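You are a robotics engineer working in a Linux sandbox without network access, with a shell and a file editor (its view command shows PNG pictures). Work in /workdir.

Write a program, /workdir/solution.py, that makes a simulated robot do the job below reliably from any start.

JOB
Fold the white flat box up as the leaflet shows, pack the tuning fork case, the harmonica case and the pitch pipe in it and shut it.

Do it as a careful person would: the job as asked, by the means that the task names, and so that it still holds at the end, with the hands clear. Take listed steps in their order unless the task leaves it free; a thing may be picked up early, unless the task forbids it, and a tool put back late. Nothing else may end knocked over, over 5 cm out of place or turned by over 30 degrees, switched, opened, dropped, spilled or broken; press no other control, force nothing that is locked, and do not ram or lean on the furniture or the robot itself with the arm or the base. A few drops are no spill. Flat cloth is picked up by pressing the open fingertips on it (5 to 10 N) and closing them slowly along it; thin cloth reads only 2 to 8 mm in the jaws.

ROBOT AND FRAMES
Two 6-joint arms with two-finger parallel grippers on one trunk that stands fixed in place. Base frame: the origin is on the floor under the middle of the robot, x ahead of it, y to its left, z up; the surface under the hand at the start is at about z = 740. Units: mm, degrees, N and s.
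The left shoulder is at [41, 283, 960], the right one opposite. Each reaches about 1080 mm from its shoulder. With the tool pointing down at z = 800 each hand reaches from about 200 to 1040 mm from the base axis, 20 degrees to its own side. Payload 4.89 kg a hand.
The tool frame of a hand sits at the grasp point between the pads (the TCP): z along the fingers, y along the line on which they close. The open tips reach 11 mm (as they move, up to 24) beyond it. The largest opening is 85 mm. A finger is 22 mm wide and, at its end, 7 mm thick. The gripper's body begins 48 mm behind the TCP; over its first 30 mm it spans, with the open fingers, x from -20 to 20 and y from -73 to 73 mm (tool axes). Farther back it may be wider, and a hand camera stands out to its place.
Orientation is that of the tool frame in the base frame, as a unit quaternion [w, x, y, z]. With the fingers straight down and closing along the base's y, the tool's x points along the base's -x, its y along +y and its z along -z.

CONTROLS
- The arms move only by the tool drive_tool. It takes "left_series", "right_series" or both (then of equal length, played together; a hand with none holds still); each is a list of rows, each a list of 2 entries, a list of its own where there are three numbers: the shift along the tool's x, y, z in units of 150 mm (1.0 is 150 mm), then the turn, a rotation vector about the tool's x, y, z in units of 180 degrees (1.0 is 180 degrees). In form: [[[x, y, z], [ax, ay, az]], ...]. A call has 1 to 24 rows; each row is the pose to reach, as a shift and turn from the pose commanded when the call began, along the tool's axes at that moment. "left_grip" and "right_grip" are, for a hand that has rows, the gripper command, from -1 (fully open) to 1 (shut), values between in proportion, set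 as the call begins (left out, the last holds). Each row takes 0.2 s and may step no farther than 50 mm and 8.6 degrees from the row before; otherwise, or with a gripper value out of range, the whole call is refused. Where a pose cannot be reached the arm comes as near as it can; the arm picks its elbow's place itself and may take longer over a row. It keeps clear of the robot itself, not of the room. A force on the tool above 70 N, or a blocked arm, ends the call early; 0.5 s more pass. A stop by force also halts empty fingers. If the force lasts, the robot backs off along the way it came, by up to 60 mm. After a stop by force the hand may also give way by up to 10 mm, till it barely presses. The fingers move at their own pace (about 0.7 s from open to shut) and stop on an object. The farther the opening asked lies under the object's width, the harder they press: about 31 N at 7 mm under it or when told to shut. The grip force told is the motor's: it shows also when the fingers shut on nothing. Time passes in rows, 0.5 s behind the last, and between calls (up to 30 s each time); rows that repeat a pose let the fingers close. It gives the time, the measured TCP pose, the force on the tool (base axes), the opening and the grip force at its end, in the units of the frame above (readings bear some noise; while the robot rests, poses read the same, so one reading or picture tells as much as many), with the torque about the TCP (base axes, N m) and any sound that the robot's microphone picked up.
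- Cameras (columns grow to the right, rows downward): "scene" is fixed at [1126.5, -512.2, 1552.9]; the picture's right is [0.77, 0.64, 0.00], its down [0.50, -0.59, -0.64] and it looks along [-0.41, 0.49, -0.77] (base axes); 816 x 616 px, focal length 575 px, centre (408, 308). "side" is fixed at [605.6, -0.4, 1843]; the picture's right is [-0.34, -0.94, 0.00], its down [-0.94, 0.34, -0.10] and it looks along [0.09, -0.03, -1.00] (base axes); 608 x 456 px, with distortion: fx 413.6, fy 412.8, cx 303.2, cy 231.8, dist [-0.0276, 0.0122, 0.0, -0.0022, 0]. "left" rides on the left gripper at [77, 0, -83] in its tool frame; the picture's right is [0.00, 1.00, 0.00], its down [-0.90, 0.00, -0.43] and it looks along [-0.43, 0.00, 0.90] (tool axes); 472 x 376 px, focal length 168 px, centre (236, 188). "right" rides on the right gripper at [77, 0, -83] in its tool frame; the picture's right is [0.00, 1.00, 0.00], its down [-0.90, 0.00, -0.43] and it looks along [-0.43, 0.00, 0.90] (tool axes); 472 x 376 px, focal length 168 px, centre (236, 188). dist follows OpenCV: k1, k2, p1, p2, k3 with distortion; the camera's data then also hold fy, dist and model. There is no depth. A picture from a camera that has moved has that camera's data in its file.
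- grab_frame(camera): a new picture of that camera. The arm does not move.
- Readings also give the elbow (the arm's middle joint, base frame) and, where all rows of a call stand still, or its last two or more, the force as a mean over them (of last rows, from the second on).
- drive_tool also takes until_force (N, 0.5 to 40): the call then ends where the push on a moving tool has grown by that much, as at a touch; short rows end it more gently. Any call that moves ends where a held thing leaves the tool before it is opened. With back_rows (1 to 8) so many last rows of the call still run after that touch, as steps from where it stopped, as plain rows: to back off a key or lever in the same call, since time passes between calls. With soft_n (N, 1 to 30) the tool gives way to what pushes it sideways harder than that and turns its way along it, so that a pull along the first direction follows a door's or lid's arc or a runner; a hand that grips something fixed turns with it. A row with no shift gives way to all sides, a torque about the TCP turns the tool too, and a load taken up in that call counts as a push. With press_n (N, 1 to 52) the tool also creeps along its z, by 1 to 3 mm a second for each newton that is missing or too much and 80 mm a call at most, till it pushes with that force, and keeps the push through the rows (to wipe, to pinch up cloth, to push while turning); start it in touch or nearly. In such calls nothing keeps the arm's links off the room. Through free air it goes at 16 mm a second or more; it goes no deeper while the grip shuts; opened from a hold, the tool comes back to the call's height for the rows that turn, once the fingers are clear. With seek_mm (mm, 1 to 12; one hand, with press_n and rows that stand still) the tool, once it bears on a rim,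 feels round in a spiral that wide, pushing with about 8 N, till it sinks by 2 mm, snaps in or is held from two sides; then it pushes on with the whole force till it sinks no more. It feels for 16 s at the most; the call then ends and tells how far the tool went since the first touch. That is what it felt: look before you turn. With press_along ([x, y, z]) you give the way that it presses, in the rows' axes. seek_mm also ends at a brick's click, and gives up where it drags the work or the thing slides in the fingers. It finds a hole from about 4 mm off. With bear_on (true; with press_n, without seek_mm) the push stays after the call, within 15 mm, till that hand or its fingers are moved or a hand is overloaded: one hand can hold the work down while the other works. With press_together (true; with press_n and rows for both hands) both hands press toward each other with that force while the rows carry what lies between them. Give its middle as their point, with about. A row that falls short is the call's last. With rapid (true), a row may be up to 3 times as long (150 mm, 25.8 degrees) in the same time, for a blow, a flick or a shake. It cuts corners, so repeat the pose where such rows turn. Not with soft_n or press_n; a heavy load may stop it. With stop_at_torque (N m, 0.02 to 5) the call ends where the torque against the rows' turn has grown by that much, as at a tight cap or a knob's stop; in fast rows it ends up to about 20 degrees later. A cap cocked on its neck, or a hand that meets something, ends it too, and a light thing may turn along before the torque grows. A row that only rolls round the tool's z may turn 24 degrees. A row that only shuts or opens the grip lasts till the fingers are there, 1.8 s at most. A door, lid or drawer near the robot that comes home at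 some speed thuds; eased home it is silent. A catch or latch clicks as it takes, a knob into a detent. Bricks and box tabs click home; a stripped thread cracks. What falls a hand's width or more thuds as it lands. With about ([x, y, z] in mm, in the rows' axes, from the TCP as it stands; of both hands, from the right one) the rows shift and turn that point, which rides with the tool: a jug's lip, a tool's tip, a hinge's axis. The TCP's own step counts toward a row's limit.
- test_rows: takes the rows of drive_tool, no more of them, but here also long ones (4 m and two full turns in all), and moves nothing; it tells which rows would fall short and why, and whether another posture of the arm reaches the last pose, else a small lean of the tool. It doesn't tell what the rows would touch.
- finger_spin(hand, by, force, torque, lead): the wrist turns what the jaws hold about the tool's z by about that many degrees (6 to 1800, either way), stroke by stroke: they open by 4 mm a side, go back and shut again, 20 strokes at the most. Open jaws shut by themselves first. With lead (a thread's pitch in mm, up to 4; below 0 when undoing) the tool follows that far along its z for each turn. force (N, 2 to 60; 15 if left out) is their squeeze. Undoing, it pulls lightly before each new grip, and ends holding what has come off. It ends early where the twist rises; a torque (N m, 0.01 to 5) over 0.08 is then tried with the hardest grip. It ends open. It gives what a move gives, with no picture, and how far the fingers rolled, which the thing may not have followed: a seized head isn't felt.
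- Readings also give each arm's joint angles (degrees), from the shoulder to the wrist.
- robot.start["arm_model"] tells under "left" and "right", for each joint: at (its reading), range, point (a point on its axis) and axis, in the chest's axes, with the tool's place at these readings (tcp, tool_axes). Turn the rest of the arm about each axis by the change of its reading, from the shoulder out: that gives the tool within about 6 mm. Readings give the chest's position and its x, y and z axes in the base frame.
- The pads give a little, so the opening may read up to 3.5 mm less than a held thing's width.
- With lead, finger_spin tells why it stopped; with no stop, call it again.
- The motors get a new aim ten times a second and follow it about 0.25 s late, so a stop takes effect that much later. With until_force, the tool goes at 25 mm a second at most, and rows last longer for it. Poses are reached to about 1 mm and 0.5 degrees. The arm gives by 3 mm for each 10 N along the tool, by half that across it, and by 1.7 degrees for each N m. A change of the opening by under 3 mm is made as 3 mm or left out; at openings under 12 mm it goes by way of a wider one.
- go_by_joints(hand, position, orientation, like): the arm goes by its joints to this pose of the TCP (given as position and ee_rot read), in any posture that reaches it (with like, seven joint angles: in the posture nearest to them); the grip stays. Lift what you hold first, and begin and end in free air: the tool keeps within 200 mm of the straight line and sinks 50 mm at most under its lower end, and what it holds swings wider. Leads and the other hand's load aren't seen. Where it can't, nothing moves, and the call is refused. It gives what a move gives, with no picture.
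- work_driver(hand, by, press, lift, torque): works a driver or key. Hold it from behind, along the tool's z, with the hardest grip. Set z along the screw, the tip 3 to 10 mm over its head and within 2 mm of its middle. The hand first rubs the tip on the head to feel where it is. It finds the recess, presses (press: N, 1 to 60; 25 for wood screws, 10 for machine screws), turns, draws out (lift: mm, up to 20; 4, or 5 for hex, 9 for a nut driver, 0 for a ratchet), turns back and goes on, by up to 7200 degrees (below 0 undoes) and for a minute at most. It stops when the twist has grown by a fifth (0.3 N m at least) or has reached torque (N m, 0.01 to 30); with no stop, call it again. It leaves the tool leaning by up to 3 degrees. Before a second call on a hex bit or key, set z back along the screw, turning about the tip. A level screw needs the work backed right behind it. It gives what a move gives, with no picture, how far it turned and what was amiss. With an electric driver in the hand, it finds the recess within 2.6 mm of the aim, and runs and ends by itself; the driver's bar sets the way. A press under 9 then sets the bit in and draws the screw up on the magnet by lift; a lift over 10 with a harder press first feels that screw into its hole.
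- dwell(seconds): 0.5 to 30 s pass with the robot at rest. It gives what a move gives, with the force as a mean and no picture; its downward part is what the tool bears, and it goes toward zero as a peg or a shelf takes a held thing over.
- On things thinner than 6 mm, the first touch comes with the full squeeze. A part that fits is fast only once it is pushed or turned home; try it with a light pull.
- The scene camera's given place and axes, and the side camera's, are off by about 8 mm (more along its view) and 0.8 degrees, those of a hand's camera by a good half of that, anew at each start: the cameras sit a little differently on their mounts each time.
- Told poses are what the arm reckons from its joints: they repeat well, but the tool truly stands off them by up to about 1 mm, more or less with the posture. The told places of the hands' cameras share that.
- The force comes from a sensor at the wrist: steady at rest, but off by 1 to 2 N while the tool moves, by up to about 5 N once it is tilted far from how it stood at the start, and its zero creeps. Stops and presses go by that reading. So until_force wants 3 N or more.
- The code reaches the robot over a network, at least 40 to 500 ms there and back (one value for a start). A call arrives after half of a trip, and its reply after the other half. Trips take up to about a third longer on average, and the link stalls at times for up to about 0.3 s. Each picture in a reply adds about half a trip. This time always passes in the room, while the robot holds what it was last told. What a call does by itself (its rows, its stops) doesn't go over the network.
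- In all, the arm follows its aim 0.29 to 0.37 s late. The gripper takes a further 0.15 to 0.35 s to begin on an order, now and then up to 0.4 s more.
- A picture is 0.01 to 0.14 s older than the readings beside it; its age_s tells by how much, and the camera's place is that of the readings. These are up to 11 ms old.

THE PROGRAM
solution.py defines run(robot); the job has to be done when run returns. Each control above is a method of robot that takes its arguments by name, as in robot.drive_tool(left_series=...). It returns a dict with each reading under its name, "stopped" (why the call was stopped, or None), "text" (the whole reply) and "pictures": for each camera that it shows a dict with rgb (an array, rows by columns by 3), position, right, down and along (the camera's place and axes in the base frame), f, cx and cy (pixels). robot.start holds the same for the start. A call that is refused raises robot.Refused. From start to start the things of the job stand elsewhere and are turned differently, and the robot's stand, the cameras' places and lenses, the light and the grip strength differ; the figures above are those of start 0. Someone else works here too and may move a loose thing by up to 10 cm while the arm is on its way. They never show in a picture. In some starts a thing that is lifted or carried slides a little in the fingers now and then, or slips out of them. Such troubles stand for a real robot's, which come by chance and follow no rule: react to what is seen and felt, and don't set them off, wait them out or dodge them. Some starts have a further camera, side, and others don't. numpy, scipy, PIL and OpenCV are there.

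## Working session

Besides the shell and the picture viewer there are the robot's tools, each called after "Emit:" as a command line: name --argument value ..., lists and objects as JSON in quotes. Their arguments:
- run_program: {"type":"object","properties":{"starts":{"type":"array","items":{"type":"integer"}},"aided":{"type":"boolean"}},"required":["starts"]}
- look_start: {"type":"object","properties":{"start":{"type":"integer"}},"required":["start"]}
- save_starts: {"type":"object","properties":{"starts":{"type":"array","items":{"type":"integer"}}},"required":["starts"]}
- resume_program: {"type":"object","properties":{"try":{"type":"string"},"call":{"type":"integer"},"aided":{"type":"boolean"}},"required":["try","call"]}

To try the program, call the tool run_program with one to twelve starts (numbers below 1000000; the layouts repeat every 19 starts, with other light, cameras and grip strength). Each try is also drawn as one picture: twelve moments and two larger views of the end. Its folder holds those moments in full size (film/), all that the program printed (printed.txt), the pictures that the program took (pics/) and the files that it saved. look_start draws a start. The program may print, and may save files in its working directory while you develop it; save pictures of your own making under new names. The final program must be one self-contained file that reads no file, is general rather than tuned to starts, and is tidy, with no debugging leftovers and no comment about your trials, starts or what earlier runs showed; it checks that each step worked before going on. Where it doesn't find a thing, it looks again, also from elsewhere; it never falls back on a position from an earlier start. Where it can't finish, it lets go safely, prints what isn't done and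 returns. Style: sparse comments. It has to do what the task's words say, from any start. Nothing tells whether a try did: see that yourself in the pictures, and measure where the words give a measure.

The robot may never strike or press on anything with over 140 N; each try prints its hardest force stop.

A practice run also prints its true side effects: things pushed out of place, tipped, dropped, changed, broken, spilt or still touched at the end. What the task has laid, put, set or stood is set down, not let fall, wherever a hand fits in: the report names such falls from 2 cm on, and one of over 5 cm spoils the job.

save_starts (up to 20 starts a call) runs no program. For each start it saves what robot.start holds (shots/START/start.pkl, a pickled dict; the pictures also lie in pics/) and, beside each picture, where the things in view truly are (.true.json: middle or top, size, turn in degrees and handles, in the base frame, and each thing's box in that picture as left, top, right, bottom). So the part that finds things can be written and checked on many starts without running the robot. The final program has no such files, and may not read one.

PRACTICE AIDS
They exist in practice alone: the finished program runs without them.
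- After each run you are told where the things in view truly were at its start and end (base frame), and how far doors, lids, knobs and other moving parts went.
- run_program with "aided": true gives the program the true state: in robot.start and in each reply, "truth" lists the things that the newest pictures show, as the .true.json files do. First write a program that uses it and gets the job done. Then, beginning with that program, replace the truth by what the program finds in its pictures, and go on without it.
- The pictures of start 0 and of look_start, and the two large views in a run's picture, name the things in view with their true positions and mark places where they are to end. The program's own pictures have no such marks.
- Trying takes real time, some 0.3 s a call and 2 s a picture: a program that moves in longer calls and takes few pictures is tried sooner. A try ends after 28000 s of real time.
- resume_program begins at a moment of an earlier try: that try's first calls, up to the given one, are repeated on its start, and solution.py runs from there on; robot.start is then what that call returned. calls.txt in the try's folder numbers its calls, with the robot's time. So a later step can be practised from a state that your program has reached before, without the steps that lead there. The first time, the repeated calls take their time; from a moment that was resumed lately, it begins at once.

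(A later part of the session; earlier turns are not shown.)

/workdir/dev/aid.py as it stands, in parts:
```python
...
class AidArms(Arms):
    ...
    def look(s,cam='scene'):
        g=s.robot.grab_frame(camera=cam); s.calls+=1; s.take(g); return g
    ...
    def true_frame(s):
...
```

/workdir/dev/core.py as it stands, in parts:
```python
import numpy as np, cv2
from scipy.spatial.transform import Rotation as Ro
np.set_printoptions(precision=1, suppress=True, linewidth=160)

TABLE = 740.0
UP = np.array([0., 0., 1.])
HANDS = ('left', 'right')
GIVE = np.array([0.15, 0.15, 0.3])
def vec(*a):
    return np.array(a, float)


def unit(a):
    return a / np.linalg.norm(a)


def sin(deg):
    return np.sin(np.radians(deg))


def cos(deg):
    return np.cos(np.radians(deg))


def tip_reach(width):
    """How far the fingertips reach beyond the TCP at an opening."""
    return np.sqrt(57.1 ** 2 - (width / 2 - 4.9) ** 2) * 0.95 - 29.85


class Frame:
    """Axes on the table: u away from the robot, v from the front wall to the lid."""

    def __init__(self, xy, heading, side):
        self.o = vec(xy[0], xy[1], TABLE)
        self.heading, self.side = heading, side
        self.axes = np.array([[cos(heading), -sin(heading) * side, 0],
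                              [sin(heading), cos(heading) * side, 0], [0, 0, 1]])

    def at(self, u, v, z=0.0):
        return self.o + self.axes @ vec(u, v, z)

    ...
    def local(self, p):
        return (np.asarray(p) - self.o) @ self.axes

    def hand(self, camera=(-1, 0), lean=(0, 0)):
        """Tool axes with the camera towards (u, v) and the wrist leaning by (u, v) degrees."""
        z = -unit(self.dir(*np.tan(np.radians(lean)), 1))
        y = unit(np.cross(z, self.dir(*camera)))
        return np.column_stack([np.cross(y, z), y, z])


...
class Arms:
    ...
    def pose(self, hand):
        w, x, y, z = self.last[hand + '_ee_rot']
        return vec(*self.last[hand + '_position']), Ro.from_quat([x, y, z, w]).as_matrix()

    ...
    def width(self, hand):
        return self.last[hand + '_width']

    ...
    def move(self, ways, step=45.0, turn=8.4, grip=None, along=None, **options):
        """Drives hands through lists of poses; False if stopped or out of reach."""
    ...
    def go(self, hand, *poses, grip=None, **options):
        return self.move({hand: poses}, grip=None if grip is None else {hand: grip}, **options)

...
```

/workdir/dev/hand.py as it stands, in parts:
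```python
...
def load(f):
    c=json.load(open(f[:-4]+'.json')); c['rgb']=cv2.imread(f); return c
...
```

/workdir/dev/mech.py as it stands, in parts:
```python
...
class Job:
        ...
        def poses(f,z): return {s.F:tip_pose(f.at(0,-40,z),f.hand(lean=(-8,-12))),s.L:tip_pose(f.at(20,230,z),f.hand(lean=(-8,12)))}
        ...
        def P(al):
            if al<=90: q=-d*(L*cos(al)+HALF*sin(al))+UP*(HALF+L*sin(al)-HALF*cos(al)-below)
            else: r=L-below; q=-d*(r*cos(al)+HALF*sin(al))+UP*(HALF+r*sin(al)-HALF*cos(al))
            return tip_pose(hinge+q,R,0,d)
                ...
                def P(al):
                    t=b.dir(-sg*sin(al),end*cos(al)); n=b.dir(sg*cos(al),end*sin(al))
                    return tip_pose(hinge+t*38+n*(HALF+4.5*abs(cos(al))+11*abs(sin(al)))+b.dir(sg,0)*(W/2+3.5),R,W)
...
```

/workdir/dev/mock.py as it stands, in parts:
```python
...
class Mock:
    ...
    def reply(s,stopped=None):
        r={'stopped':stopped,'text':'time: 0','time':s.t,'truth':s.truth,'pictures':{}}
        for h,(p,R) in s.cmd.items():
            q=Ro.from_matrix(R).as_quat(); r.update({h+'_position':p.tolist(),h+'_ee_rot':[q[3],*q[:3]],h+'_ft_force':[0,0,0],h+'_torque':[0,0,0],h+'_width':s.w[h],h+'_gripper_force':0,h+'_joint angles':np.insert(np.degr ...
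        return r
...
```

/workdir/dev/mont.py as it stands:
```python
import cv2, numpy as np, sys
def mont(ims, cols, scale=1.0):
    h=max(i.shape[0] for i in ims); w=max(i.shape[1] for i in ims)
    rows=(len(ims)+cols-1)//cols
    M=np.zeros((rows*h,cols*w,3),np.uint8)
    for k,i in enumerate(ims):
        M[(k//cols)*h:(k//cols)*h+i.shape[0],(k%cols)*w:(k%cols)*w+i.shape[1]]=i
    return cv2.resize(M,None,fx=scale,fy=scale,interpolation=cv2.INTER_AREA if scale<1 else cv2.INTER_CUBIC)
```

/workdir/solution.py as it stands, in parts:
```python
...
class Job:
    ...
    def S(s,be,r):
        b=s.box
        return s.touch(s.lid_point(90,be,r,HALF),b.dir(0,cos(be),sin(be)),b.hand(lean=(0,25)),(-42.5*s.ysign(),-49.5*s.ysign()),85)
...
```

View /workdir/dev/m1.png

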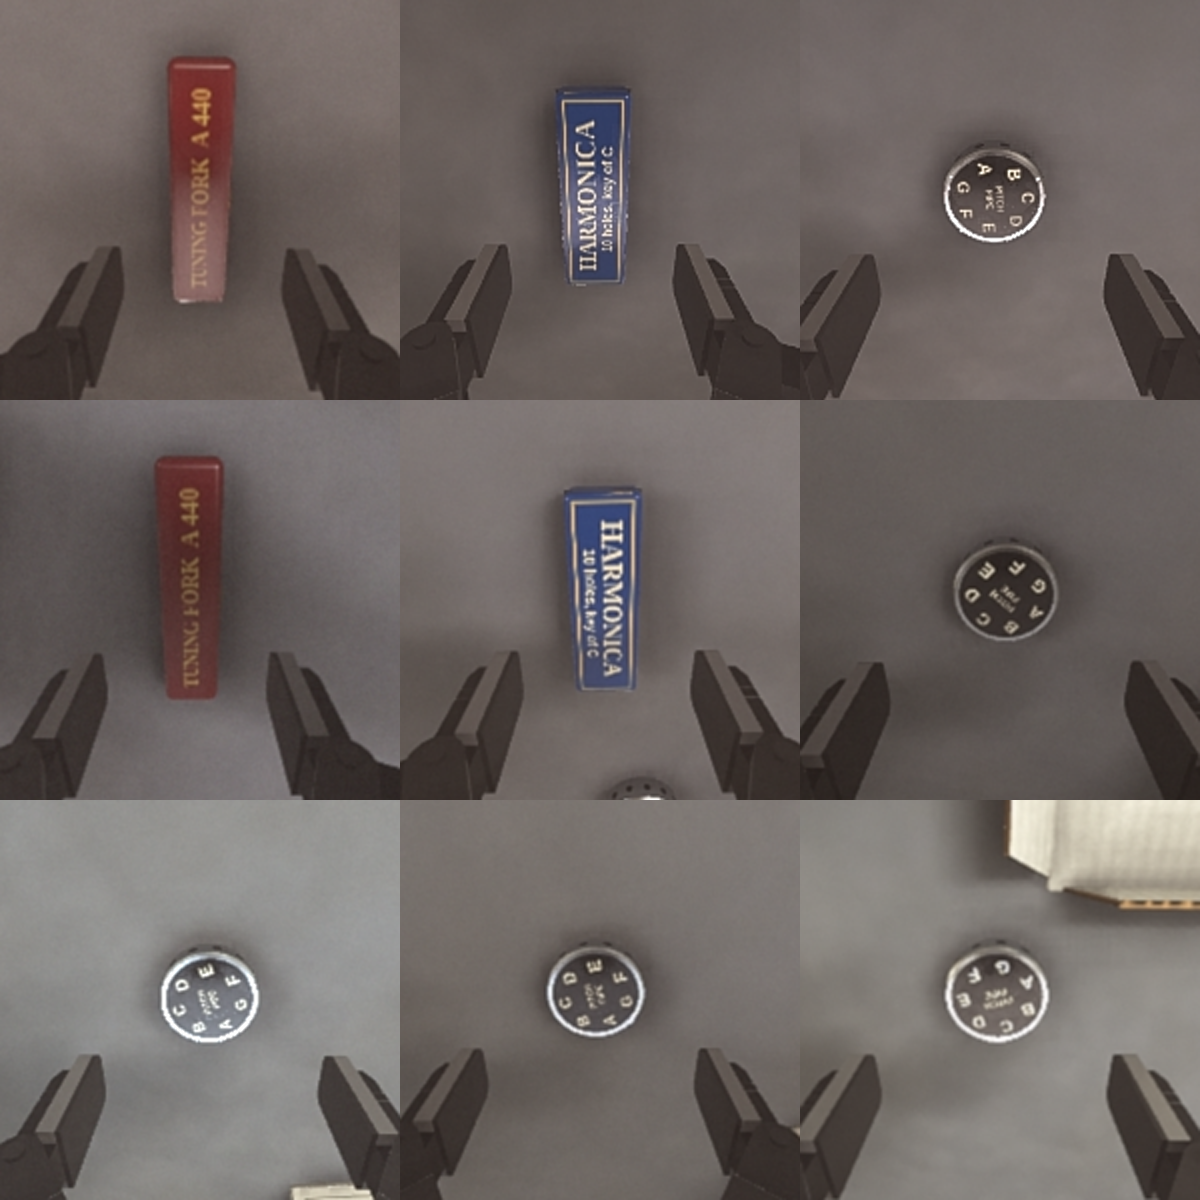

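```bash
cd /workdir; cat > dev/vision.py <<'E'


# Free edges of the blank's u > 0 half, in order from the front wall to the lid.
OUTLINE = {
    'front': [(0, -183.6), (33, -183.6), None, (39, -186.5), (68, -186.5), None, (74, -183.6), (91, -183.6),
              (93.8, -146)],
    'side': [(103, -139), (133, -139), (143, -119), (143, -82), None, (144.7, -75), (144.7, 75), None,
             (143, 82), (143, 113), (135, 129)],
    'wing': [(111, 145.5), (118, 153), (132, 178), (132, 259), (97, 273.4)],
    'flap': [(86, 287), (76, 322), (0, 322)],
}


def edge_points(corners, height, mirror=1, spacing=6.0):
    """Rows of (u, v, z, outward u, outward v) along a chain of corners."""
    rows = []
    for a, b in zip(corners, corners[1:]):
        if a and b:
            a, b = vec(*a), vec(*b)
            length = np.linalg.norm(b - a)
            along = (b - a) / length
            rows += [[*(a + along * t), height, along[1], -along[0]]
                     for t in np.linspace(3, length - 3, max(2, int(length / spacing)))]
    return np.array(rows) * [mirror, 1, 1, mirror, 1]


def flat_edges(parts):
    return np.vstack([edge_points(OUTLINE[name], CARD, sign) for name, sign in parts])


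WHOLE = [(name, sign) for name in OUTLINE for sign in (-1, 1)]


class View:
    """A hand camera's picture with the hand's own fingers blanked out."""

    def __init__(self, hand, picture, tool, width, mounts):
        self.hand, self.mounts = hand, mounts
        self.told = vec(*picture['position'])
        self.told_axes = np.column_stack([picture[k] for k in ('right', 'down', 'along')])
        self.focal, self.centre = picture['f'], vec(picture['cx'], picture['cy']) - 0.5
        self.rgb = cv2.GaussianBlur(np.asarray(picture['rgb'], np.float32), (0, 0), 0.6)
        self.blind = np.zeros(self.rgb.shape[:2], np.uint8)
        self._blank_fingers(tool, width)
        self._channels = {}

    def _blank_fingers(self, tool, width):
        tip = tip_reach(width)
        for sign in (-1, 1):
            slices = [(tip + 3, 15, -3, 11), (tip - 20, 15, -3, 15), (tip - 38, 21, -6, 26),
                      (-45, 24, -width / 2, 70 - width / 2), (-65, 42, -width / 2, 76 - width / 2)]
            rings = [[(x, sign * (width / 2 + y), z) for x in (-half, half) for y in (inner, outer)]
                     for z, half, inner, outer in slices]
            for a, b in zip(rings, rings[1:]):
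                pixels = self.project(tool[0] + np.array(a + b) @ tool[1].T)
                cv2.fillConvexPoly(self.blind, cv2.convexHull(np.int32(pixels)), 1)
        self.blind = cv2.dilate(self.blind, np.ones((7, 7), np.uint8))

    def place(self, mount=None):
        mount = self.mounts[self.hand] if mount is None else mount
        turn = Ro.from_rotvec(np.radians(mount[3:6])).as_matrix()
        return self.told + self.told_axes @ mount[:3], self.told_axes @ turn

    def project(self, points):
        origin, axes = self.place()
        p = (points - origin) @ axes
        return p[..., :2] / np.maximum(p[..., 2:], 1) * self.focal + self.centre

    def cast(self, pixels, heights, mount=None):
        """Where the rays through pixels meet heights above the table."""
        origin, axes = self.place(mount)
        rays = np.column_stack([(pixels - self.centre) / self.focal, np.ones(len(pixels))]) @ axes.T
        return origin + rays * ((TABLE + heights - origin[2]) / rays[:, 2])[:, None]

    def channel(self, name):
        if name not in self._channels:
            r, g, b = np.moveaxis(self.rgb / np.median(self.rgb[self.blind == 0], axis=0), 2, 0) + 0.08
            light = np.log((r + g + b) / 3)
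            if name == 'light':
                image = light
            elif name == 'dark':
                image = -light
            elif name == 'red':
                image = np.clip(np.log(r / g) - 1.5 * np.maximum(np.log(g / b), 0), 0, 0.4)
            elif name == 'blue':
                image = np.clip(np.log(b / r), 0, 0.5)
            elif name == 'busy':
                image = cv2.GaussianBlur(np.abs(light - cv2.GaussianBlur(light, (0, 0), 1.5)), (0, 0), 1) * 4
            else:
                image = light + 3 * np.log(b / g)
            self._channels[name] = np.where(self.blind, np.nan, image).astype(np.float32)
        return self._channels[name]

    def read(self, name, points):
        pixels = np.clip(self.project(points), -9, 9999).astype(np.float32)
        return cv2.remap(self.channel(name), pixels, None, cv2.INTER_LINEAR, borderValue=float('nan'))


def search(views, name, edges, low, high, yaws, cell=5.0, gap=10.0):
    """Best pose on a grid at which the channel steps down across the edges, with its score from 0 to 1."""
    pad = int(np.linalg.norm(edges[:, :2], axis=1).max() / cell) + 2
    nx, ny = (np.subtract(high, low) / cell).astype(int) + 1
    x, y = np.meshgrid(low[0] + cell * np.arange(-pad, nx + pad), low[1] + cell * np.arange(-pad, ny + pad),
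                       indexing='ij')
    steps = {}

    def step(height, octant):
        if (height, octant) not in steps:
            grid = np.dstack([x, y, np.full_like(x, TABLE + height)])
            out = vec(cos(octant * 22.5), sin(octant * 22.5), 0) * gap
            drop = np.array([v.read(name, grid - out) - v.read(name, grid + out) for v in views])
            steps[height, octant] = (np.nansum(np.clip(drop / 0.3, -1, 1), axis=0)
                                     / np.maximum(np.isfinite(drop).sum(axis=0), 1))
        return steps[height, octant]

    best = -1, None
    for yaw in yaws:
        turn = Frame((0, 0), yaw).axes[:2, :2]
        cells = np.rint(edges[:, :2] @ turn.T / cell).astype(int) + pad
        octants = np.rint((np.degrees(np.arctan2(edges[:, 4], edges[:, 3])) + yaw) / 22.5).astype(int) % 16
        score = sum(step(z, k)[i:i + nx, j:j + ny] for (i, j), z, k in zip(cells, edges[:, 2], octants))
        i, j = np.unravel_index(score.argmax(), score.shape)
        if score[i, j] / len(edges) > best[0]:
            best = score[i, j] / len(edges), Frame(vec(*low) + cell * vec(i, j), yaw)
    return best


def trace(view, name, frame, edges, span):
    """Pixels of the channel's steepest drop across each edge point; which were visible, and which had a drop."""
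    points = frame.o + edges[:, :3] @ frame.axes.T
    outward = edges[:, 3:5] @ frame.axes[:, :2].T
    scale = np.linalg.norm(view.project(points + outward) - view.project(points), axis=1)
    pitch = np.clip(0.25 / np.maximum(scale, 1e-3), 0.1, 1.2)
    reach = np.ceil(span / pitch) + 2
    n = int(reach.max()) + 6
    offsets = np.arange(-n, n + 1)
    profile = view.read(name, points[:, None] + outward[:, None] * (pitch[:, None] * offsets)[..., None])
    drop = profile[:, :-8] - profile[:, 8:]
    offsets = offsets[4:-4]
    inside = np.abs(offsets) <= reach[:, None]
    visible = (np.isfinite(drop) | ~inside).all(axis=1) & (scale > 0.25)
    drop = np.nan_to_num(drop)
    peak = np.where(inside, drop * (1 - 0.3 * np.abs(offsets) / reach[:, None]), -1).argmax(axis=1)
    top = drop[np.arange(len(drop)), peak]
    weight = np.maximum(drop - top[:, None] / 2, 0) * (np.abs(offsets - offsets[peak][:, None]) <= 8)
    shift = weight @ offsets / (weight.sum(axis=1) + 1e-9) * pitch
    return view.project(points + outward * shift[:, None]), visible, visible & (top > 0.07), scale


def fit(views, name, edges, frame, spans=(8, 4, 2), mounts=None):
    """Refines a pose on the pictures' edges; gives it with the share of visible edge points that agree.

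    edges is an array or a function of (view, frame). With mounts, the cameras' mounting errors are refined too.
    """
    for span in spans:
        found, shown = [], 0
        for view in views:
            model = edges(view, frame) if callable(edges) else edges
            pixels, visible, good, scale = trace(view, name, frame, model, span)
            found.append((view, pixels[good], model[good], scale[good]))
            shown += visible.sum()
        if sum(len(f[1]) for f in found) < 12:
            return frame, 0.0

        def moved(x):
            return Frame(frame.o[:2] + x[:2], frame.heading + x[2], frame.side)

        def misses(x):
            pose, out = moved(x), []
            for view, pixels, model, scale in found:
                mount = x[3:].reshape(2, 7)[HANDS.index(view.hand)] if mounts else view.mounts[view.hand]
                seen = pose.local(view.cast(pixels, model[:, 2], mount))
                out.append(((seen[:, :2] - model[:, :2]) * model[:, 3:5]).sum(axis=1) * scale - mount[6])
            return np.concatenate(out)

        start = np.concatenate([np.zeros(3)] + [mounts[h] for h in HANDS if mounts])
        leeway = np.array([50, 50, 20] + ([6, 6, 6, 0.5, 0.5, 0.5, 0.3] * 2 if mounts else []))
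        x = least_squares(lambda x: np.r_[misses(x), x / leeway * 0.3], start, loss='cauchy',
                          f_scale=max(0.4, span / 8), x_scale=leeway).x
        agree = (np.abs(misses(x)) < 1.0).sum()
        frame = moved(x)
        if mounts:
            mounts.update(zip(HANDS, x[3:].reshape(2, 7)))
    return frame, agree / shown
E
python3 - <<'E'
t=open('/workdir/dev/core.py').read()
t=t.replace("from scipy.spatial.transform import Rotation as Ro","from scipy.optimize import least_squares\nfrom scipy.spatial.transform import Rotation as Ro").replace("TABLE = 740.0\n","TABLE = 740.0\nCARD = 2.8\n").replace("def __init__(self, xy, heading, side):","def __init__(self, xy, heading, side=1):")
open('/workdir/dev/core.py','w').write(t)
E
cat > dev/tv.py <<'E'
import sys,json,glob,pickle,time; sys.path.insert(0,'/workdir/dev')
exec(open('/workdir/dev/core.py').read()); exec(open('/workdir/dev/vision.py').read())
from mont import mont
def truth(s):
    T={}
    for f in glob.glob(f'/workdir/shots/{s%19}/pics/*.true.json'):
        for t in json.load(open(f))['things']: T[t['name']]=t
    return T
def start_views(s):
    d=pickle.load(open(f'/workdir/shots/{s}/start.pkl','rb')); M={h:np.zeros(7) for h in HANDS}; V=[]
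    for h in HANDS:
        w,x,y,z=d[h+'_ee_rot']; V.append(View(h,d['pictures'][h],(vec(*d[h+'_position']),Ro.from_quat([x,y,z,w]).as_matrix()),d[h+'_width'],M))
    return V,M
def draw(v,frame=None,edges=None,sc=1):
    im=v.rgb[...,::-1].copy(); im[v.blind>0]*=np.float32([1.6,1.2,1]); im=cv2.resize(np.clip(im,0,255).astype(np.uint8),None,fx=sc,fy=sc,interpolation=cv2.INTER_CUBIC)
    if frame is not None:
        e=edges(v,frame) if callable(edges) else edges
        for q in v.project(frame.o+e[:,:3]@frame.axes.T): cv2.circle(im,tuple(int(round(k)) for k in np.clip((q+.5)*sc-.5,-99,9999)),0 if sc==1 else 1,(0,0,255),-1)
    return im
E
cat > dev/t1.py <<'E'
exec(open('/workdir/dev/tv.py').read())
E=flat_edges(WHOLE); P=json.load(open('/workdir/dev/poses.json')); ims=[]
for s in list(range(19))+[19,38,57,76]:
    V,M=start_views(s); t=time.time()
    sc,f=search(V,'light',E[::3],(480,-350),(1000,350),range(-180,180,3)); t1=time.time()-t
    f2,ag=fit(V,'light',E,f,(14,8,4,3),M); c,a=P[str(s%19)]
    print(s,'%.2f'%sc,f.o[:2]-c,'%.1f'%((f.heading-np.degrees(a)+180)%360-180),'|',f2.o[:2]-c,'%.1f'%((f2.heading-np.degrees(a)+180)%360-180),'%.2f'%ag,M['left'],M['right'],'%.1f %.1f'%(t1,time.time()-t))
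    if s in (1,6,17,5): ims+=[draw(v,f2,E) for v in V]
cv2.imwrite('/workdir/dev/m1.png',mont(ims,4))
E
python3 dev/t1.py
```

```text
0 0.81 [-3.  6.] 0.6 | [-1.5  0.5] 0.3 1.00 [-1.1  1.3 -3.7 -0.  -0.3 -0.1  0.2] [ 1.1 -1.7  5.7  0.1 -0.2 -0.1  0.1] 0.3 0.4
1 0.72 [7. 3.] 0.7 | [2.6 1.9] 0.2 1.00 [-1.3  5.1 -6.6  0.3 -0.1 -0.  -0.1] [ 1.3 -5.2  9.  -0.1  0.1 -0.1  0.3] 0.3 0.4
2 0.99 [-1.  1.] -2.1 | [-1.7 -0.9] -0.2 1.00 [-1.  -1.3  7.   0.2 -0.4 -0.5  0.2] [ 1.  -1.6  2.   0.   0.3  0.3 -0. ] 0.2 0.3
3 0.84 [-6.  4.] 0.2 | [-1.   3.5] 0.3 1.00 [ 1.6 -0.  14.2 -0.3  0.1  0.1  0.1] [-1.6  0.2 -5.9  0.1 -0.  -0.2  0.1] 0.2 0.3
4 0.81 [3. 4.] 0.2 | [-1.9  2.7] 0.0 1.00 [ 1.6 -0.7  4.4  0.2 -0.2 -0.   0.2] [-1.6 -2.8  4.5  0.  -0.3 -0.3 -0. ] 0.3 0.3
5 0.89 [-4. -3.] -1.0 | [-0.3 -4.4] 0.1 1.00 [-0.9 -0.2 -3.5 -0.5 -0.1 -0.   0. ] [ 0.9  1.1  1.1 -0.1 -0.4 -0.1 -0. ] 0.3 0.3
6 1.00 [-2.  5.] -0.7 | [-3.9  3.1] 0.3 1.00 [-0.  -0.8 -2.3  0.3 -0.2  0.2 -0. ] [ 0.   1.3  1.2  0.1  0.1 -0.1  0. ] 0.3 0.3
7 0.87 [-1. -1.] -1.4 | [-1.1 -0.5] -0.2 1.00 [-1.1 -2.7  1.5 -0.3  0.   0.4 -0. ] [ 1.1  0.   4.7 -0.4 -0.  -0.2  0.1] 0.3 0.3
8 0.88 [-7.  6.] 0.8 | [-1.5  2.6] 0.1 1.00 [-2.6  0.1  5.  -0.4 -0.1  0.2  0.1] [ 2.6 -2.6  1.2  0.1  0.1 -0.3  0.1] 0.3 0.4
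9 0.71 [-4. -3.] -1.0 | [0.8 0.4] 0.4 1.00 [ 5.1  0.3 -2.2  0.6 -0.   0.  -0.1] [-5.1  2.8 -5.9 -0.3  0.2  0.2  0. ] 0.3 0.4
10 0.87 [-4.  2.] 0.2 | [-0.8 -0.9] -0.4 1.00 [ 1.7  0.5 -7.4  0.3 -0.2 -0.2 -0. ] [-1.7 -0.1  3.8  0.   0.6  0.5  0. ] 0.3 0.3
11 0.87 [-1.  1.] -0.6 | [-2.2 -0.4] 0.3 1.00 [ 2.9 -4.4  9.   0.   0.6  0.  -0. ] [-2.9 -0.4  6.7  0.2 -0.4  0.1  0.2] 0.3 0.4
12 0.90 [-1. -1.] 1.4 | [-0.1 -1.5] 0.1 1.00 [-1.9 -3.1  1.9 -0.4  0.1  0.2  0.2] [ 1.9  0.2  4.6 -0.2  0.1  0.   0.1] 0.3 0.4
13 0.84 [0. 5.] 0.8 | [-0.2  1.5] 0.3 1.00 [ 3.9  0.4  1.8 -0.2 -0.5  0.   0.1] [-3.9 -0.1 -2.7  0.1 -0.1 -0.3  0.1] 0.3 0.4
14 0.77 [-3.  8.] 0.0 | [-2.8  4.5] -0.1 1.00 [ 2.4  3.   2.5  0.3 -0.7 -0.4  0.2] [-2.4 -3.9 -1.2 -0.   0.1 -0.1  0.3] 0.3 0.3
15 0.71 [ 3. -6.] -0.1 | [-0.2 -0.4] 0.0 1.00 [-2.8 -2.   4.8  0.2  0.2  0.   0.2] [ 2.8  2.2 -7.3  0.1  0.   0.1  0. ] 0.3 0.3
16 0.84 [ 8. -3.] -1.4 | [2.6 2.1] 0.1 1.00 [ 3.  -1.   1.4  0.3  0.3  0.4  0.1] [-3.  -0.8  2.7  0.1  0.2 -0.1  0.2] 0.3 0.4
17 0.83 [-3.  3.] 0.2 | [-3.7 -0.6] -0.1 1.00 [ 1.3  0.8  4.9  0.1 -0.  -0.2  0.2] [-1.3 -5.1  2.7 -0.2 -0.1 -0.   0. ] 0.3 0.3
18 0.99 [ 4. -4.] -0.1 | [0.  2.4] -0.2 1.00 [-2.5 -1.1  2.2  0.1  0.6  0.2 -0. ] [ 2.5 -1.6  4.7 -0.1  0.4  0.2  0.1] 0.3 0.3
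19 0.66 [7. 1.] 0.6 | [-2.1  0.2] 0.0 1.00 [-1.2 -1.4  7.1 -0.2 -0.1  0.2  0. ] [ 1.2 -2.7  6.1  0.5  0.3 -0.1 -0.1] 0.3 0.4
38 0.69 [2. 1.] 0.6 | [-2.  -1.7] -0.0 1.00 [ 1.5 -4.4  0.9  0.1  0.1  0.4  0.1] [-1.5  1.1  5.9  0.3 -0.1 -0.2  0. ] 0.3 0.4
57 0.48 [2. 6.] 0.6 | [-3.9  4.1] 0.3 1.00 [ 0.5 -0.2 -3.   0.  -1.1  0.1 -0. ] [-0.5  0.1  3.4  0.3  0.6 -0.  -0.1] 0.4 0.4
76 0.69 [12.  6.] 0.6 | [-0.1  2.9] 0.2 1.00 [ 3.3 -1.   5.9  0.9  0.2  0.1  0.1] [-3.3  0.  -2.   0.5 -0.3 -0.3  0.1] 0.3 0.3
```

View /workdir/dev/m1.png

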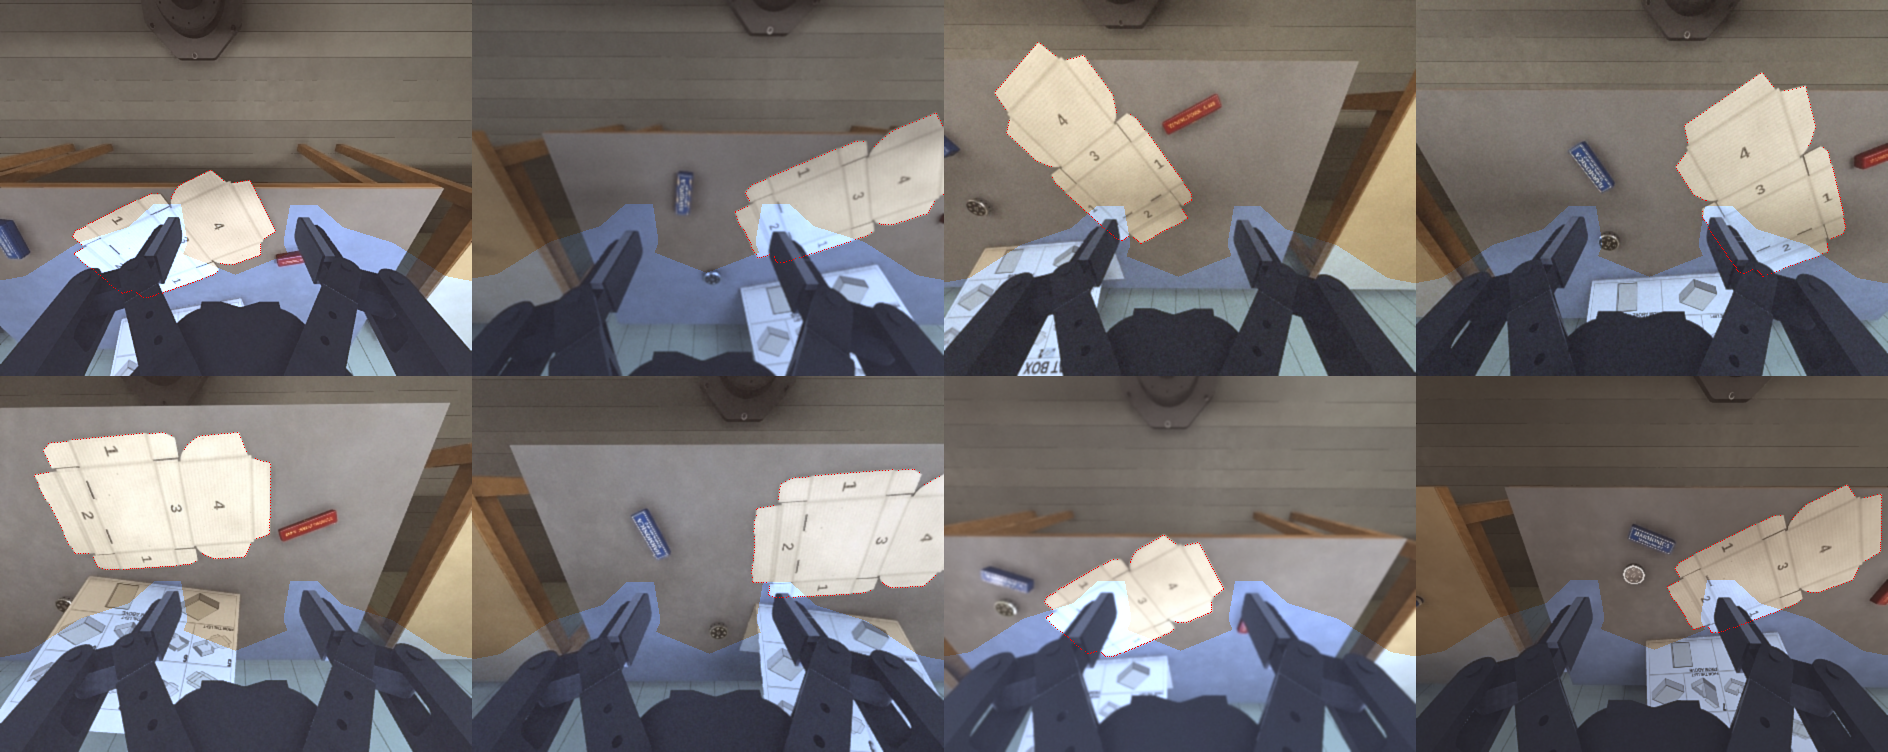

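```bash
cd /workdir; cat > dev/collect.py <<'E'

import pickle
def run(robot):
    a=AidArms(robot); out={}
    def snap(tag,*hands):
        for h in hands or HANDS:
            g=a.look(h); pic=g['pictures'][h] if 'pictures' in g else g
            out[tag,h]=(h,pic,a.pose(h),a.width(h))
        if len(out)==2: print([k for k in g],g['text'][:600])
    W=Frame((0,0),0); S={'left':1,'right':-1}
    a.move({h:[(vec(640,240*S[h],1080),W.hand(lean=(-10,0)))] for h in HANDS},grip={h:85 for h in HANDS}); snap('A')
    b=a.true_frame(); c=b.at(0,60); x=min(c[0]+20,750)
    for tag,yaw in (('B1',80),('B2',-55),('B3',0)):
        a.move({h:[(vec(x,c[1]+155*S[h],915),W.hand((-cos(yaw),S[h]*sin(yaw))))] for h in HANDS}); snap(tag)
    for name,w in (('tuning fork case',30),('harmonica case',34),('pitch pipe',54)):
        t=a.T[name]; h='left' if t['centre'][1]>0 else 'right'
        f=Frame(t['centre'],0 if w==54 else (t['yaw']+90)%180-90)
        away=f.o-vec(41,283*S[h],TABLE); lean=max(0,(np.linalg.norm(away)-885)/4.3)
        R=f.hand(lean=-lean*(unit(away)@f.axes)[:2])
        a.go(h,(f.at(0,0,12)-R[:,2]*85,R),grip=w+26); snap(name,h); out[name]=a.T[name]; print(name,lean,a.short)
    out['box']=(b.o,b.heading,b.side); out['box2']=a.T['white flat box']
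    pickle.dump(out,open('views.pkl','wb'))
E
cat dev/core.py dev/aid.py dev/collect.py > solution.py; python3 - <<'E'
import sys; sys.argv=['x']; sys.path.insert(0,'/workdir/dev')
import os; os.chdir('/tmp')
from mock import *
sp=importlib.util.spec_from_file_location('sol','/workdir/solution.py'); m=importlib.util.module_from_spec(sp); sp.loader.exec_module(m); m.print=lambda *a,**k:None
Mock.grab_frame=lambda s,camera:{'truth':s.truth,'pictures':s.start['pictures'],'text':''}
for st in range(19):
    r=Mock(st); print('start',st,end=' '); m.run(r); print(' time %.0f'%r.t)
E
```

```text
start 0  time 17
start 1  time 18
start 2  time 17
start 3  time 18
start 4  time 17
start 5  time 17
start 6  time 18
start 7  time 18
start 8  time 18
start 9  time 17
start 10  time 17
start 11  time 17
start 12  time 17
start 13  time 18
start 14  time 20
start 15  time 16
start 16  time 19
start 17  time 18
start 18  time 19
```

Emit:
run_program --starts '[20,22,24,25,27,29,33,35,36,37,0,7]' --aided true

```text
start 20: the program ran to its end; ended at 18 s after 18 calls; force stops 0; side effects: none; picture: runs/032_start20/film.png
truly, at the start (base frame, mm): white flat box middle [793.0, -28.0, 741.0], turned 26.0 degrees; tuning fork case middle [794.0, 371.0, 750.0], turned 103.0 degrees; white flat box inside top [792.0, -26.0, 743.0], turned 26.0 degrees; harmonica case middle [737.0, -357.0, 752.0], turned 173.0 degrees; pitch pipe middle [1031.0, -286.0, 749.0], turned -126.0 degrees; white flat box left lid wing middle [601.0, 111.0, 741.0], turned to 0.0 degrees (shut 90.0, open 0.0); white flat box lid flap middle [658.0, 243.0, 741.0], turned to 0.0 degrees (shut 90.0, open 0.0); white flat box lid middle [701.0, 157.0, 741.0], turned to -0.0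 degrees (shut 90.0, open 0.0); white flat box left back ear middle [638.0, 13.0, 741.0], turned to 0.0 degrees (shut 90.0, open 0.0); white flat box back wall middle [746.0, 67.0, 741.0], turned to -0.0 degrees (shut 90.0, open 0.0); white flat box right lid wing middle [799.0, 209.0, 741.0], turned to 0.0 degrees (shut 90.0, open 0.0); white flat box left front ear middle [733.0, -178.0, 741.0], turned to -0.0 degrees (shut 90.0, open 0.0); white flat box left side middle [685.0, -81.0, 741.0], turned to 0.0 degrees (shut 90.0, open 0.0); white flat box right back ear middle [854.0, 120.0, 741.0], turned to 0.0 degrees (shut 90.0, open 0.0)
truly, at the end (base frame, mm): white flat box middle [793.0, -28.0, 741.0], turned 26.0 degrees; tuning fork case middle [794.0, 371.0, 750.0], turned 103.0 degrees; white flat box inside top [792.0, -26.0, 743.0], turned 26.0 degrees; harmonica case middle [737.0, -357.0, 752.0], turned 173.0 degrees; pitch pipe middle [1031.0, -286.0, 749.0], turned -126.0 degrees; white flat box right lid wing middle [799.0, 209.0, 741.0], turned to 0.0 degrees (shut 90.0, open 0.0); white flat box inner wall middle [864.0, -171.0, 741.0], turned to -0.0 degrees (shut 90.0, open 0.0); white flat box lid flap middle [658.0, 243.0, 741.0], turned to 0.0 degrees (shut 90.0, open 0.0); white flat box wall top middle [852.0, -147.0, 741.0], turned to -0.0 degrees (shut 90.0, open 0.0); white flat box right front ear middle [949.0, -70.0, 741.0], turned to -0.0 degrees (shut 90.0, open 0.0); white flat box front wall middle [840.0, -122.0, 741.0], turned to -0.0 degrees (shut 90.0, open 0.0); white flat box lid middle [701.0, 157.0, 741.0], turned to -0.0 degrees (shut 90.0, open 0.0); white flat box right back ear middle [854.0, 120.0, 741.0], turned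 to 0.0 degrees (shut 90.0, open 0.0); white flat box left front ear middle [733.0, -178.0, 741.0], turned to -0.0 degrees (shut 90.0, open 0.0); white flat box back wall middle [746.0, 67.0, 741.0], turned to -0.0 degrees (shut 90.0, open 0.0); white flat box right side middle [901.0, 26.0, 741.0], turned to 0.0 degrees (shut 90.0, open 0.0)
truly, parts that move: white flat box left lid wing turns from 90 (shut) to 0 (open) degrees: 0 at the start, 0 to 0 on the way, 0 at the end; white flat box lid flap turns from 90 (shut) to 0 (open) degrees: 0 at the start, 0 to 0 on the way, 0 at the end; white flat box lid turns from 90 (shut) to 0 (open) degrees: -0 at the start, -0 to -0 on the way, -0 at the end; white flat box left back ear turns from 90 (shut) to 0 (open) degrees: 0 at the start, 0 to 0 on the way, 0 at the end; white flat box back wall turns from 90 (shut) to 0 (open) degrees: -0 at the start, -0 to -0 on the way, -0 at the end; white flat box right lid wing turns from 90 (shut) to 0 (open) degrees: 0 at the start, 0 to 0 on the way, 0 at the end; white flat box left front ear turns from 90 (shut) to 0 (open) degrees: -0 at the start, -0 to -0 on the way, -0 at the end; white flat box left side turns from 90 (shut) to 0 (open) degrees: 0 at the start, 0 to 0 on the way, 0 at the end
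['stopped', 'text', 'taken', 'truth', 'pictures'] taken
tuning fork case 0 False
harmonica case 0 False
pitch pipe 24.419661731188512 False

start 22: the program ran to its end; ended at 19 s after 18 calls; force stops 0; side effects: none; picture: runs/032_start22/film.png
truly, at the start (base frame, mm): white flat box middle [706.0, -64.0, 741.0], turned 24.0 degrees; tuning fork case middle [860.0, 430.0, 750.0], turned -72.0 degrees; white flat box inside top [705.0, -63.0, 743.0], turned 24.0 degrees; harmonica case middle [746.0, -302.0, 752.0], turned 59.0 degrees; pitch pipe middle [854.0, -306.0, 749.0], turned 55.0 degrees; white flat box left lid wing middle [520.0, 82.0, 741.0], turned to 0.0 degrees (shut 90.0, open 0.0); white flat box lid flap middle [583.0, 212.0, 741.0], turned to 0.0 degrees (shut 90.0, open 0.0); white flat box lid middle [622.0, 124.0, 741.0], turned to -0.0 degrees (shut 90.0, open 0.0); white flat box left front ear middle [639.0, -211.0, 741.0], turned to -0.0 degrees (shut 90.0, open 0.0); white flat box left back ear middle [553.0, -17.0, 741.0], turned to 0.0 degrees (shut 90.0, open 0.0); white flat box back wall middle [663.0, 32.0, 741.0], turned to -0.0 degrees (shut 90.0, open 0.0); white flat box inner wall middle [770.0, -211.0, 741.0], turned to -0.0 degrees (shut 90.0, open 0.0); white flat box right lid wing middle [722.0, 172.0, 741.0], turned to 0.0 degrees (shut 90.0, open 0.0); white flat box wall top middle [759.0, -186.0, 741.0], turned to -0.0 degrees (shut 90.0, open 0.0); white flat box front wall middle [748.0, -161.0, 741.0], turned to -0.0 degrees (shut 90.0, open 0.0); white flat box left side middle [595.0, -113.0, 741.0], turned to 0.0 degrees (shut 90.0, open 0.0)
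truly, at the end (base frame, mm): white flat box middle [706.0, -64.0, 741.0], turned 24.0 degrees; tuning fork case middle [860.0, 430.0, 750.0], turned -72.0 degrees; white flat box inside top [705.0, -63.0, 743.0], turned 24.0 degrees; harmonica case middle [746.0, -302.0, 752.0], turned 59.0 degrees; pitch pipe middle [854.0, -306.0, 749.0], turned 55.0 degrees; white flat box inner wall middle [770.0, -211.0, 741.0], turned to -0.0 degrees (shut 90.0, open 0.0); white flat box wall top middle [759.0, -186.0, 741.0], turned to -0.0 degrees (shut 90.0, open 0.0); white flat box front wall middle [748.0, -161.0, 741.0], turned to -0.0 degrees (shut 90.0, open 0.0); white flat box right front ear middle [859.0, -114.0, 741.0], turned to -0.0 degrees (shut 90.0, open 0.0); white flat box left front ear middle [639.0, -211.0, 741.0], turned to -0.0 degrees (shut 90.0, open 0.0); white flat box right side middle [816.0, -15.0, 741.0], turned to 0.0 degrees (shut 90.0, open 0.0); white flat box right lid wing middle [722.0, 172.0, 741.0], turned to 0.0 degrees (shut 90.0, open 0.0); white flat box left side middle [595.0, -113.0, 741.0], turned to 0.0 degrees (shut 90.0, open 0.0); white flat box lid flap middle [583.0, 212.0, 741.0], turned to 0.0 degrees (shut 90.0, open 0.0); white flat box right back ear middle [773.0, 81.0, 741.0], turned to 0.0 degrees (shut 90.0, open 0.0); white flat box lid middle [622.0, 124.0, 741.0], turned to -0.0 degrees (shut 90.0, open 0.0)
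truly, parts that move: white flat box left lid wing turns from 90 (shut) to 0 (open) degrees: 0 at the start, 0 to 0 on the way, 0 at the end; white flat box lid flap turns from 90 (shut) to 0 (open) degrees: 0 at the start, 0 to 0 on the way, 0 at the end; white flat box lid turns from 90 (shut) to 0 (open) degrees: -0 at the start, -0 to -0 on the way, -0 at the end; white flat box left front ear turns from 90 (shut) to 0 (open) degrees: -0 at the start, -0 to -0 on the way, -0 at the end; white flat box left back ear turns from 90 (shut) to 0 (open) degrees: 0 at the start, 0 to 0 on the way, 0 at the end; white flat box back wall turns from 90 (shut) to 0 (open) degrees: -0 at the start, -0 to -0 on the way, -0 at the end; white flat box inner wall turns from 90 (shut) to 0 (open) degrees: -0 at the start, -0 to -0 on the way, -0 at the end; white flat box right lid wing turns from 90 (shut) to 0 (open) degrees: 0 at the start, 0 to 0 on the way, 0 at the end
['stopped', 'text', 'taken', 'truth', 'pictures'] taken
tuning fork case 0 False
harmonica case 0 False
pitch pipe 0 False

start 24: the program ran to its end; ended at 25 s after 18 calls; force stops 0; side effects: none; picture: runs/032_start24/film.png
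truly, at the start (base frame, mm): white flat box middle [784.0, 138.0, 741.0], turned 124.0 degrees; tuning fork case middle [601.0, 315.0, 750.0], turned 117.0 degrees; white flat box inside top [782.0, 137.0, 743.0], turned 124.0 degrees; harmonica case middle [644.0, -291.0, 752.0], turned -151.0 degrees; pitch pipe middle [845.0, -280.0, 749.0], turned -23.0 degrees; white flat box right side middle [716.0, 237.0, 741.0], turned to 0.0 degrees (shut 90.0, open 0.0); white flat box right front ear middle [805.0, 298.0, 741.0], turned to -0.0 degrees (shut 90.0, open 0.0); white flat box right back ear middle [629.0, 178.0, 741.0], turned to 0.0 degrees (shut 90.0, open 0.0); white flat box left lid wing middle [673.0, -71.0, 741.0], turned to 0.0 degrees (shut 90.0, open 0.0); white flat box lid flap middle [534.0, -33.0, 741.0], turned to 0.0 degrees (shut 90.0, open 0.0); white flat box front wall middle [871.0, 197.0, 741.0], turned to -0.0 degrees (shut 90.0, open 0.0); white flat box wall top middle [894.0, 213.0, 741.0], turned to -0.0 degrees (shut 90.0, open 0.0); white flat box lid middle [613.0, 22.0, 741.0], turned to 0.0 degrees (shut 90.0, open 0.0); white flat box left back ear middle [765.0, -21.0, 741.0], turned to 0.0 degrees (shut 90.0, open 0.0); white flat box inner wall middle [916.0, 228.0, 741.0], turned to 0.0 degrees (shut 90.0, open 0.0); white flat box right lid wing middle [549.0, 111.0, 741.0], turned to 0.0 degrees (shut 90.0, open 0.0)
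truly, at the end (base frame, mm): white flat box middle [784.0, 138.0, 741.0], turned 124.0 degrees; tuning fork case middle [601.0, 315.0, 750.0], turned 117.0 degrees; white flat box inside top [782.0, 137.0, 743.0], turned 124.0 degrees; harmonica case middle [644.0, -291.0, 752.0], turned -151.0 degrees; pitch pipe middle [845.0, -280.0, 749.0], turned -23.0 degrees; white flat box right side middle [716.0, 237.0, 741.0], turned to 0.0 degrees (shut 90.0, open 0.0); white flat box right back ear middle [629.0, 178.0, 741.0], turned to 0.0 degrees (shut 90.0, open 0.0); white flat box right front ear middle [805.0, 298.0, 741.0], turned to -0.0 degrees (shut 90.0, open 0.0); white flat box right lid wing middle [549.0, 111.0, 741.0], turned to 0.0 degrees (shut 90.0, open 0.0); white flat box back wall middle [696.0, 78.0, 741.0], turned to -0.0 degrees (shut 90.0, open 0.0); flat box leaflet middle [1084.0, -132.0, 873.0], turned -84.0 degrees; white flat box left lid wing middle [673.0, -71.0, 741.0], turned to 0.0 degrees (shut 90.0, open 0.0); white flat box left back ear middle [765.0, -21.0, 741.0], turned to 0.0 degrees (shut 90.0, open 0.0); white flat box lid middle [613.0, 22.0, 741.0], turned to 0.0 degrees (shut 90.0, open 0.0); white flat box front wall middle [871.0, 197.0, 741.0], turned to -0.0 degrees (shut 90.0, open 0.0); white flat box wall top middle [894.0, 213.0, 741.0], turned to -0.0 degrees (shut 90.0, open 0.0)
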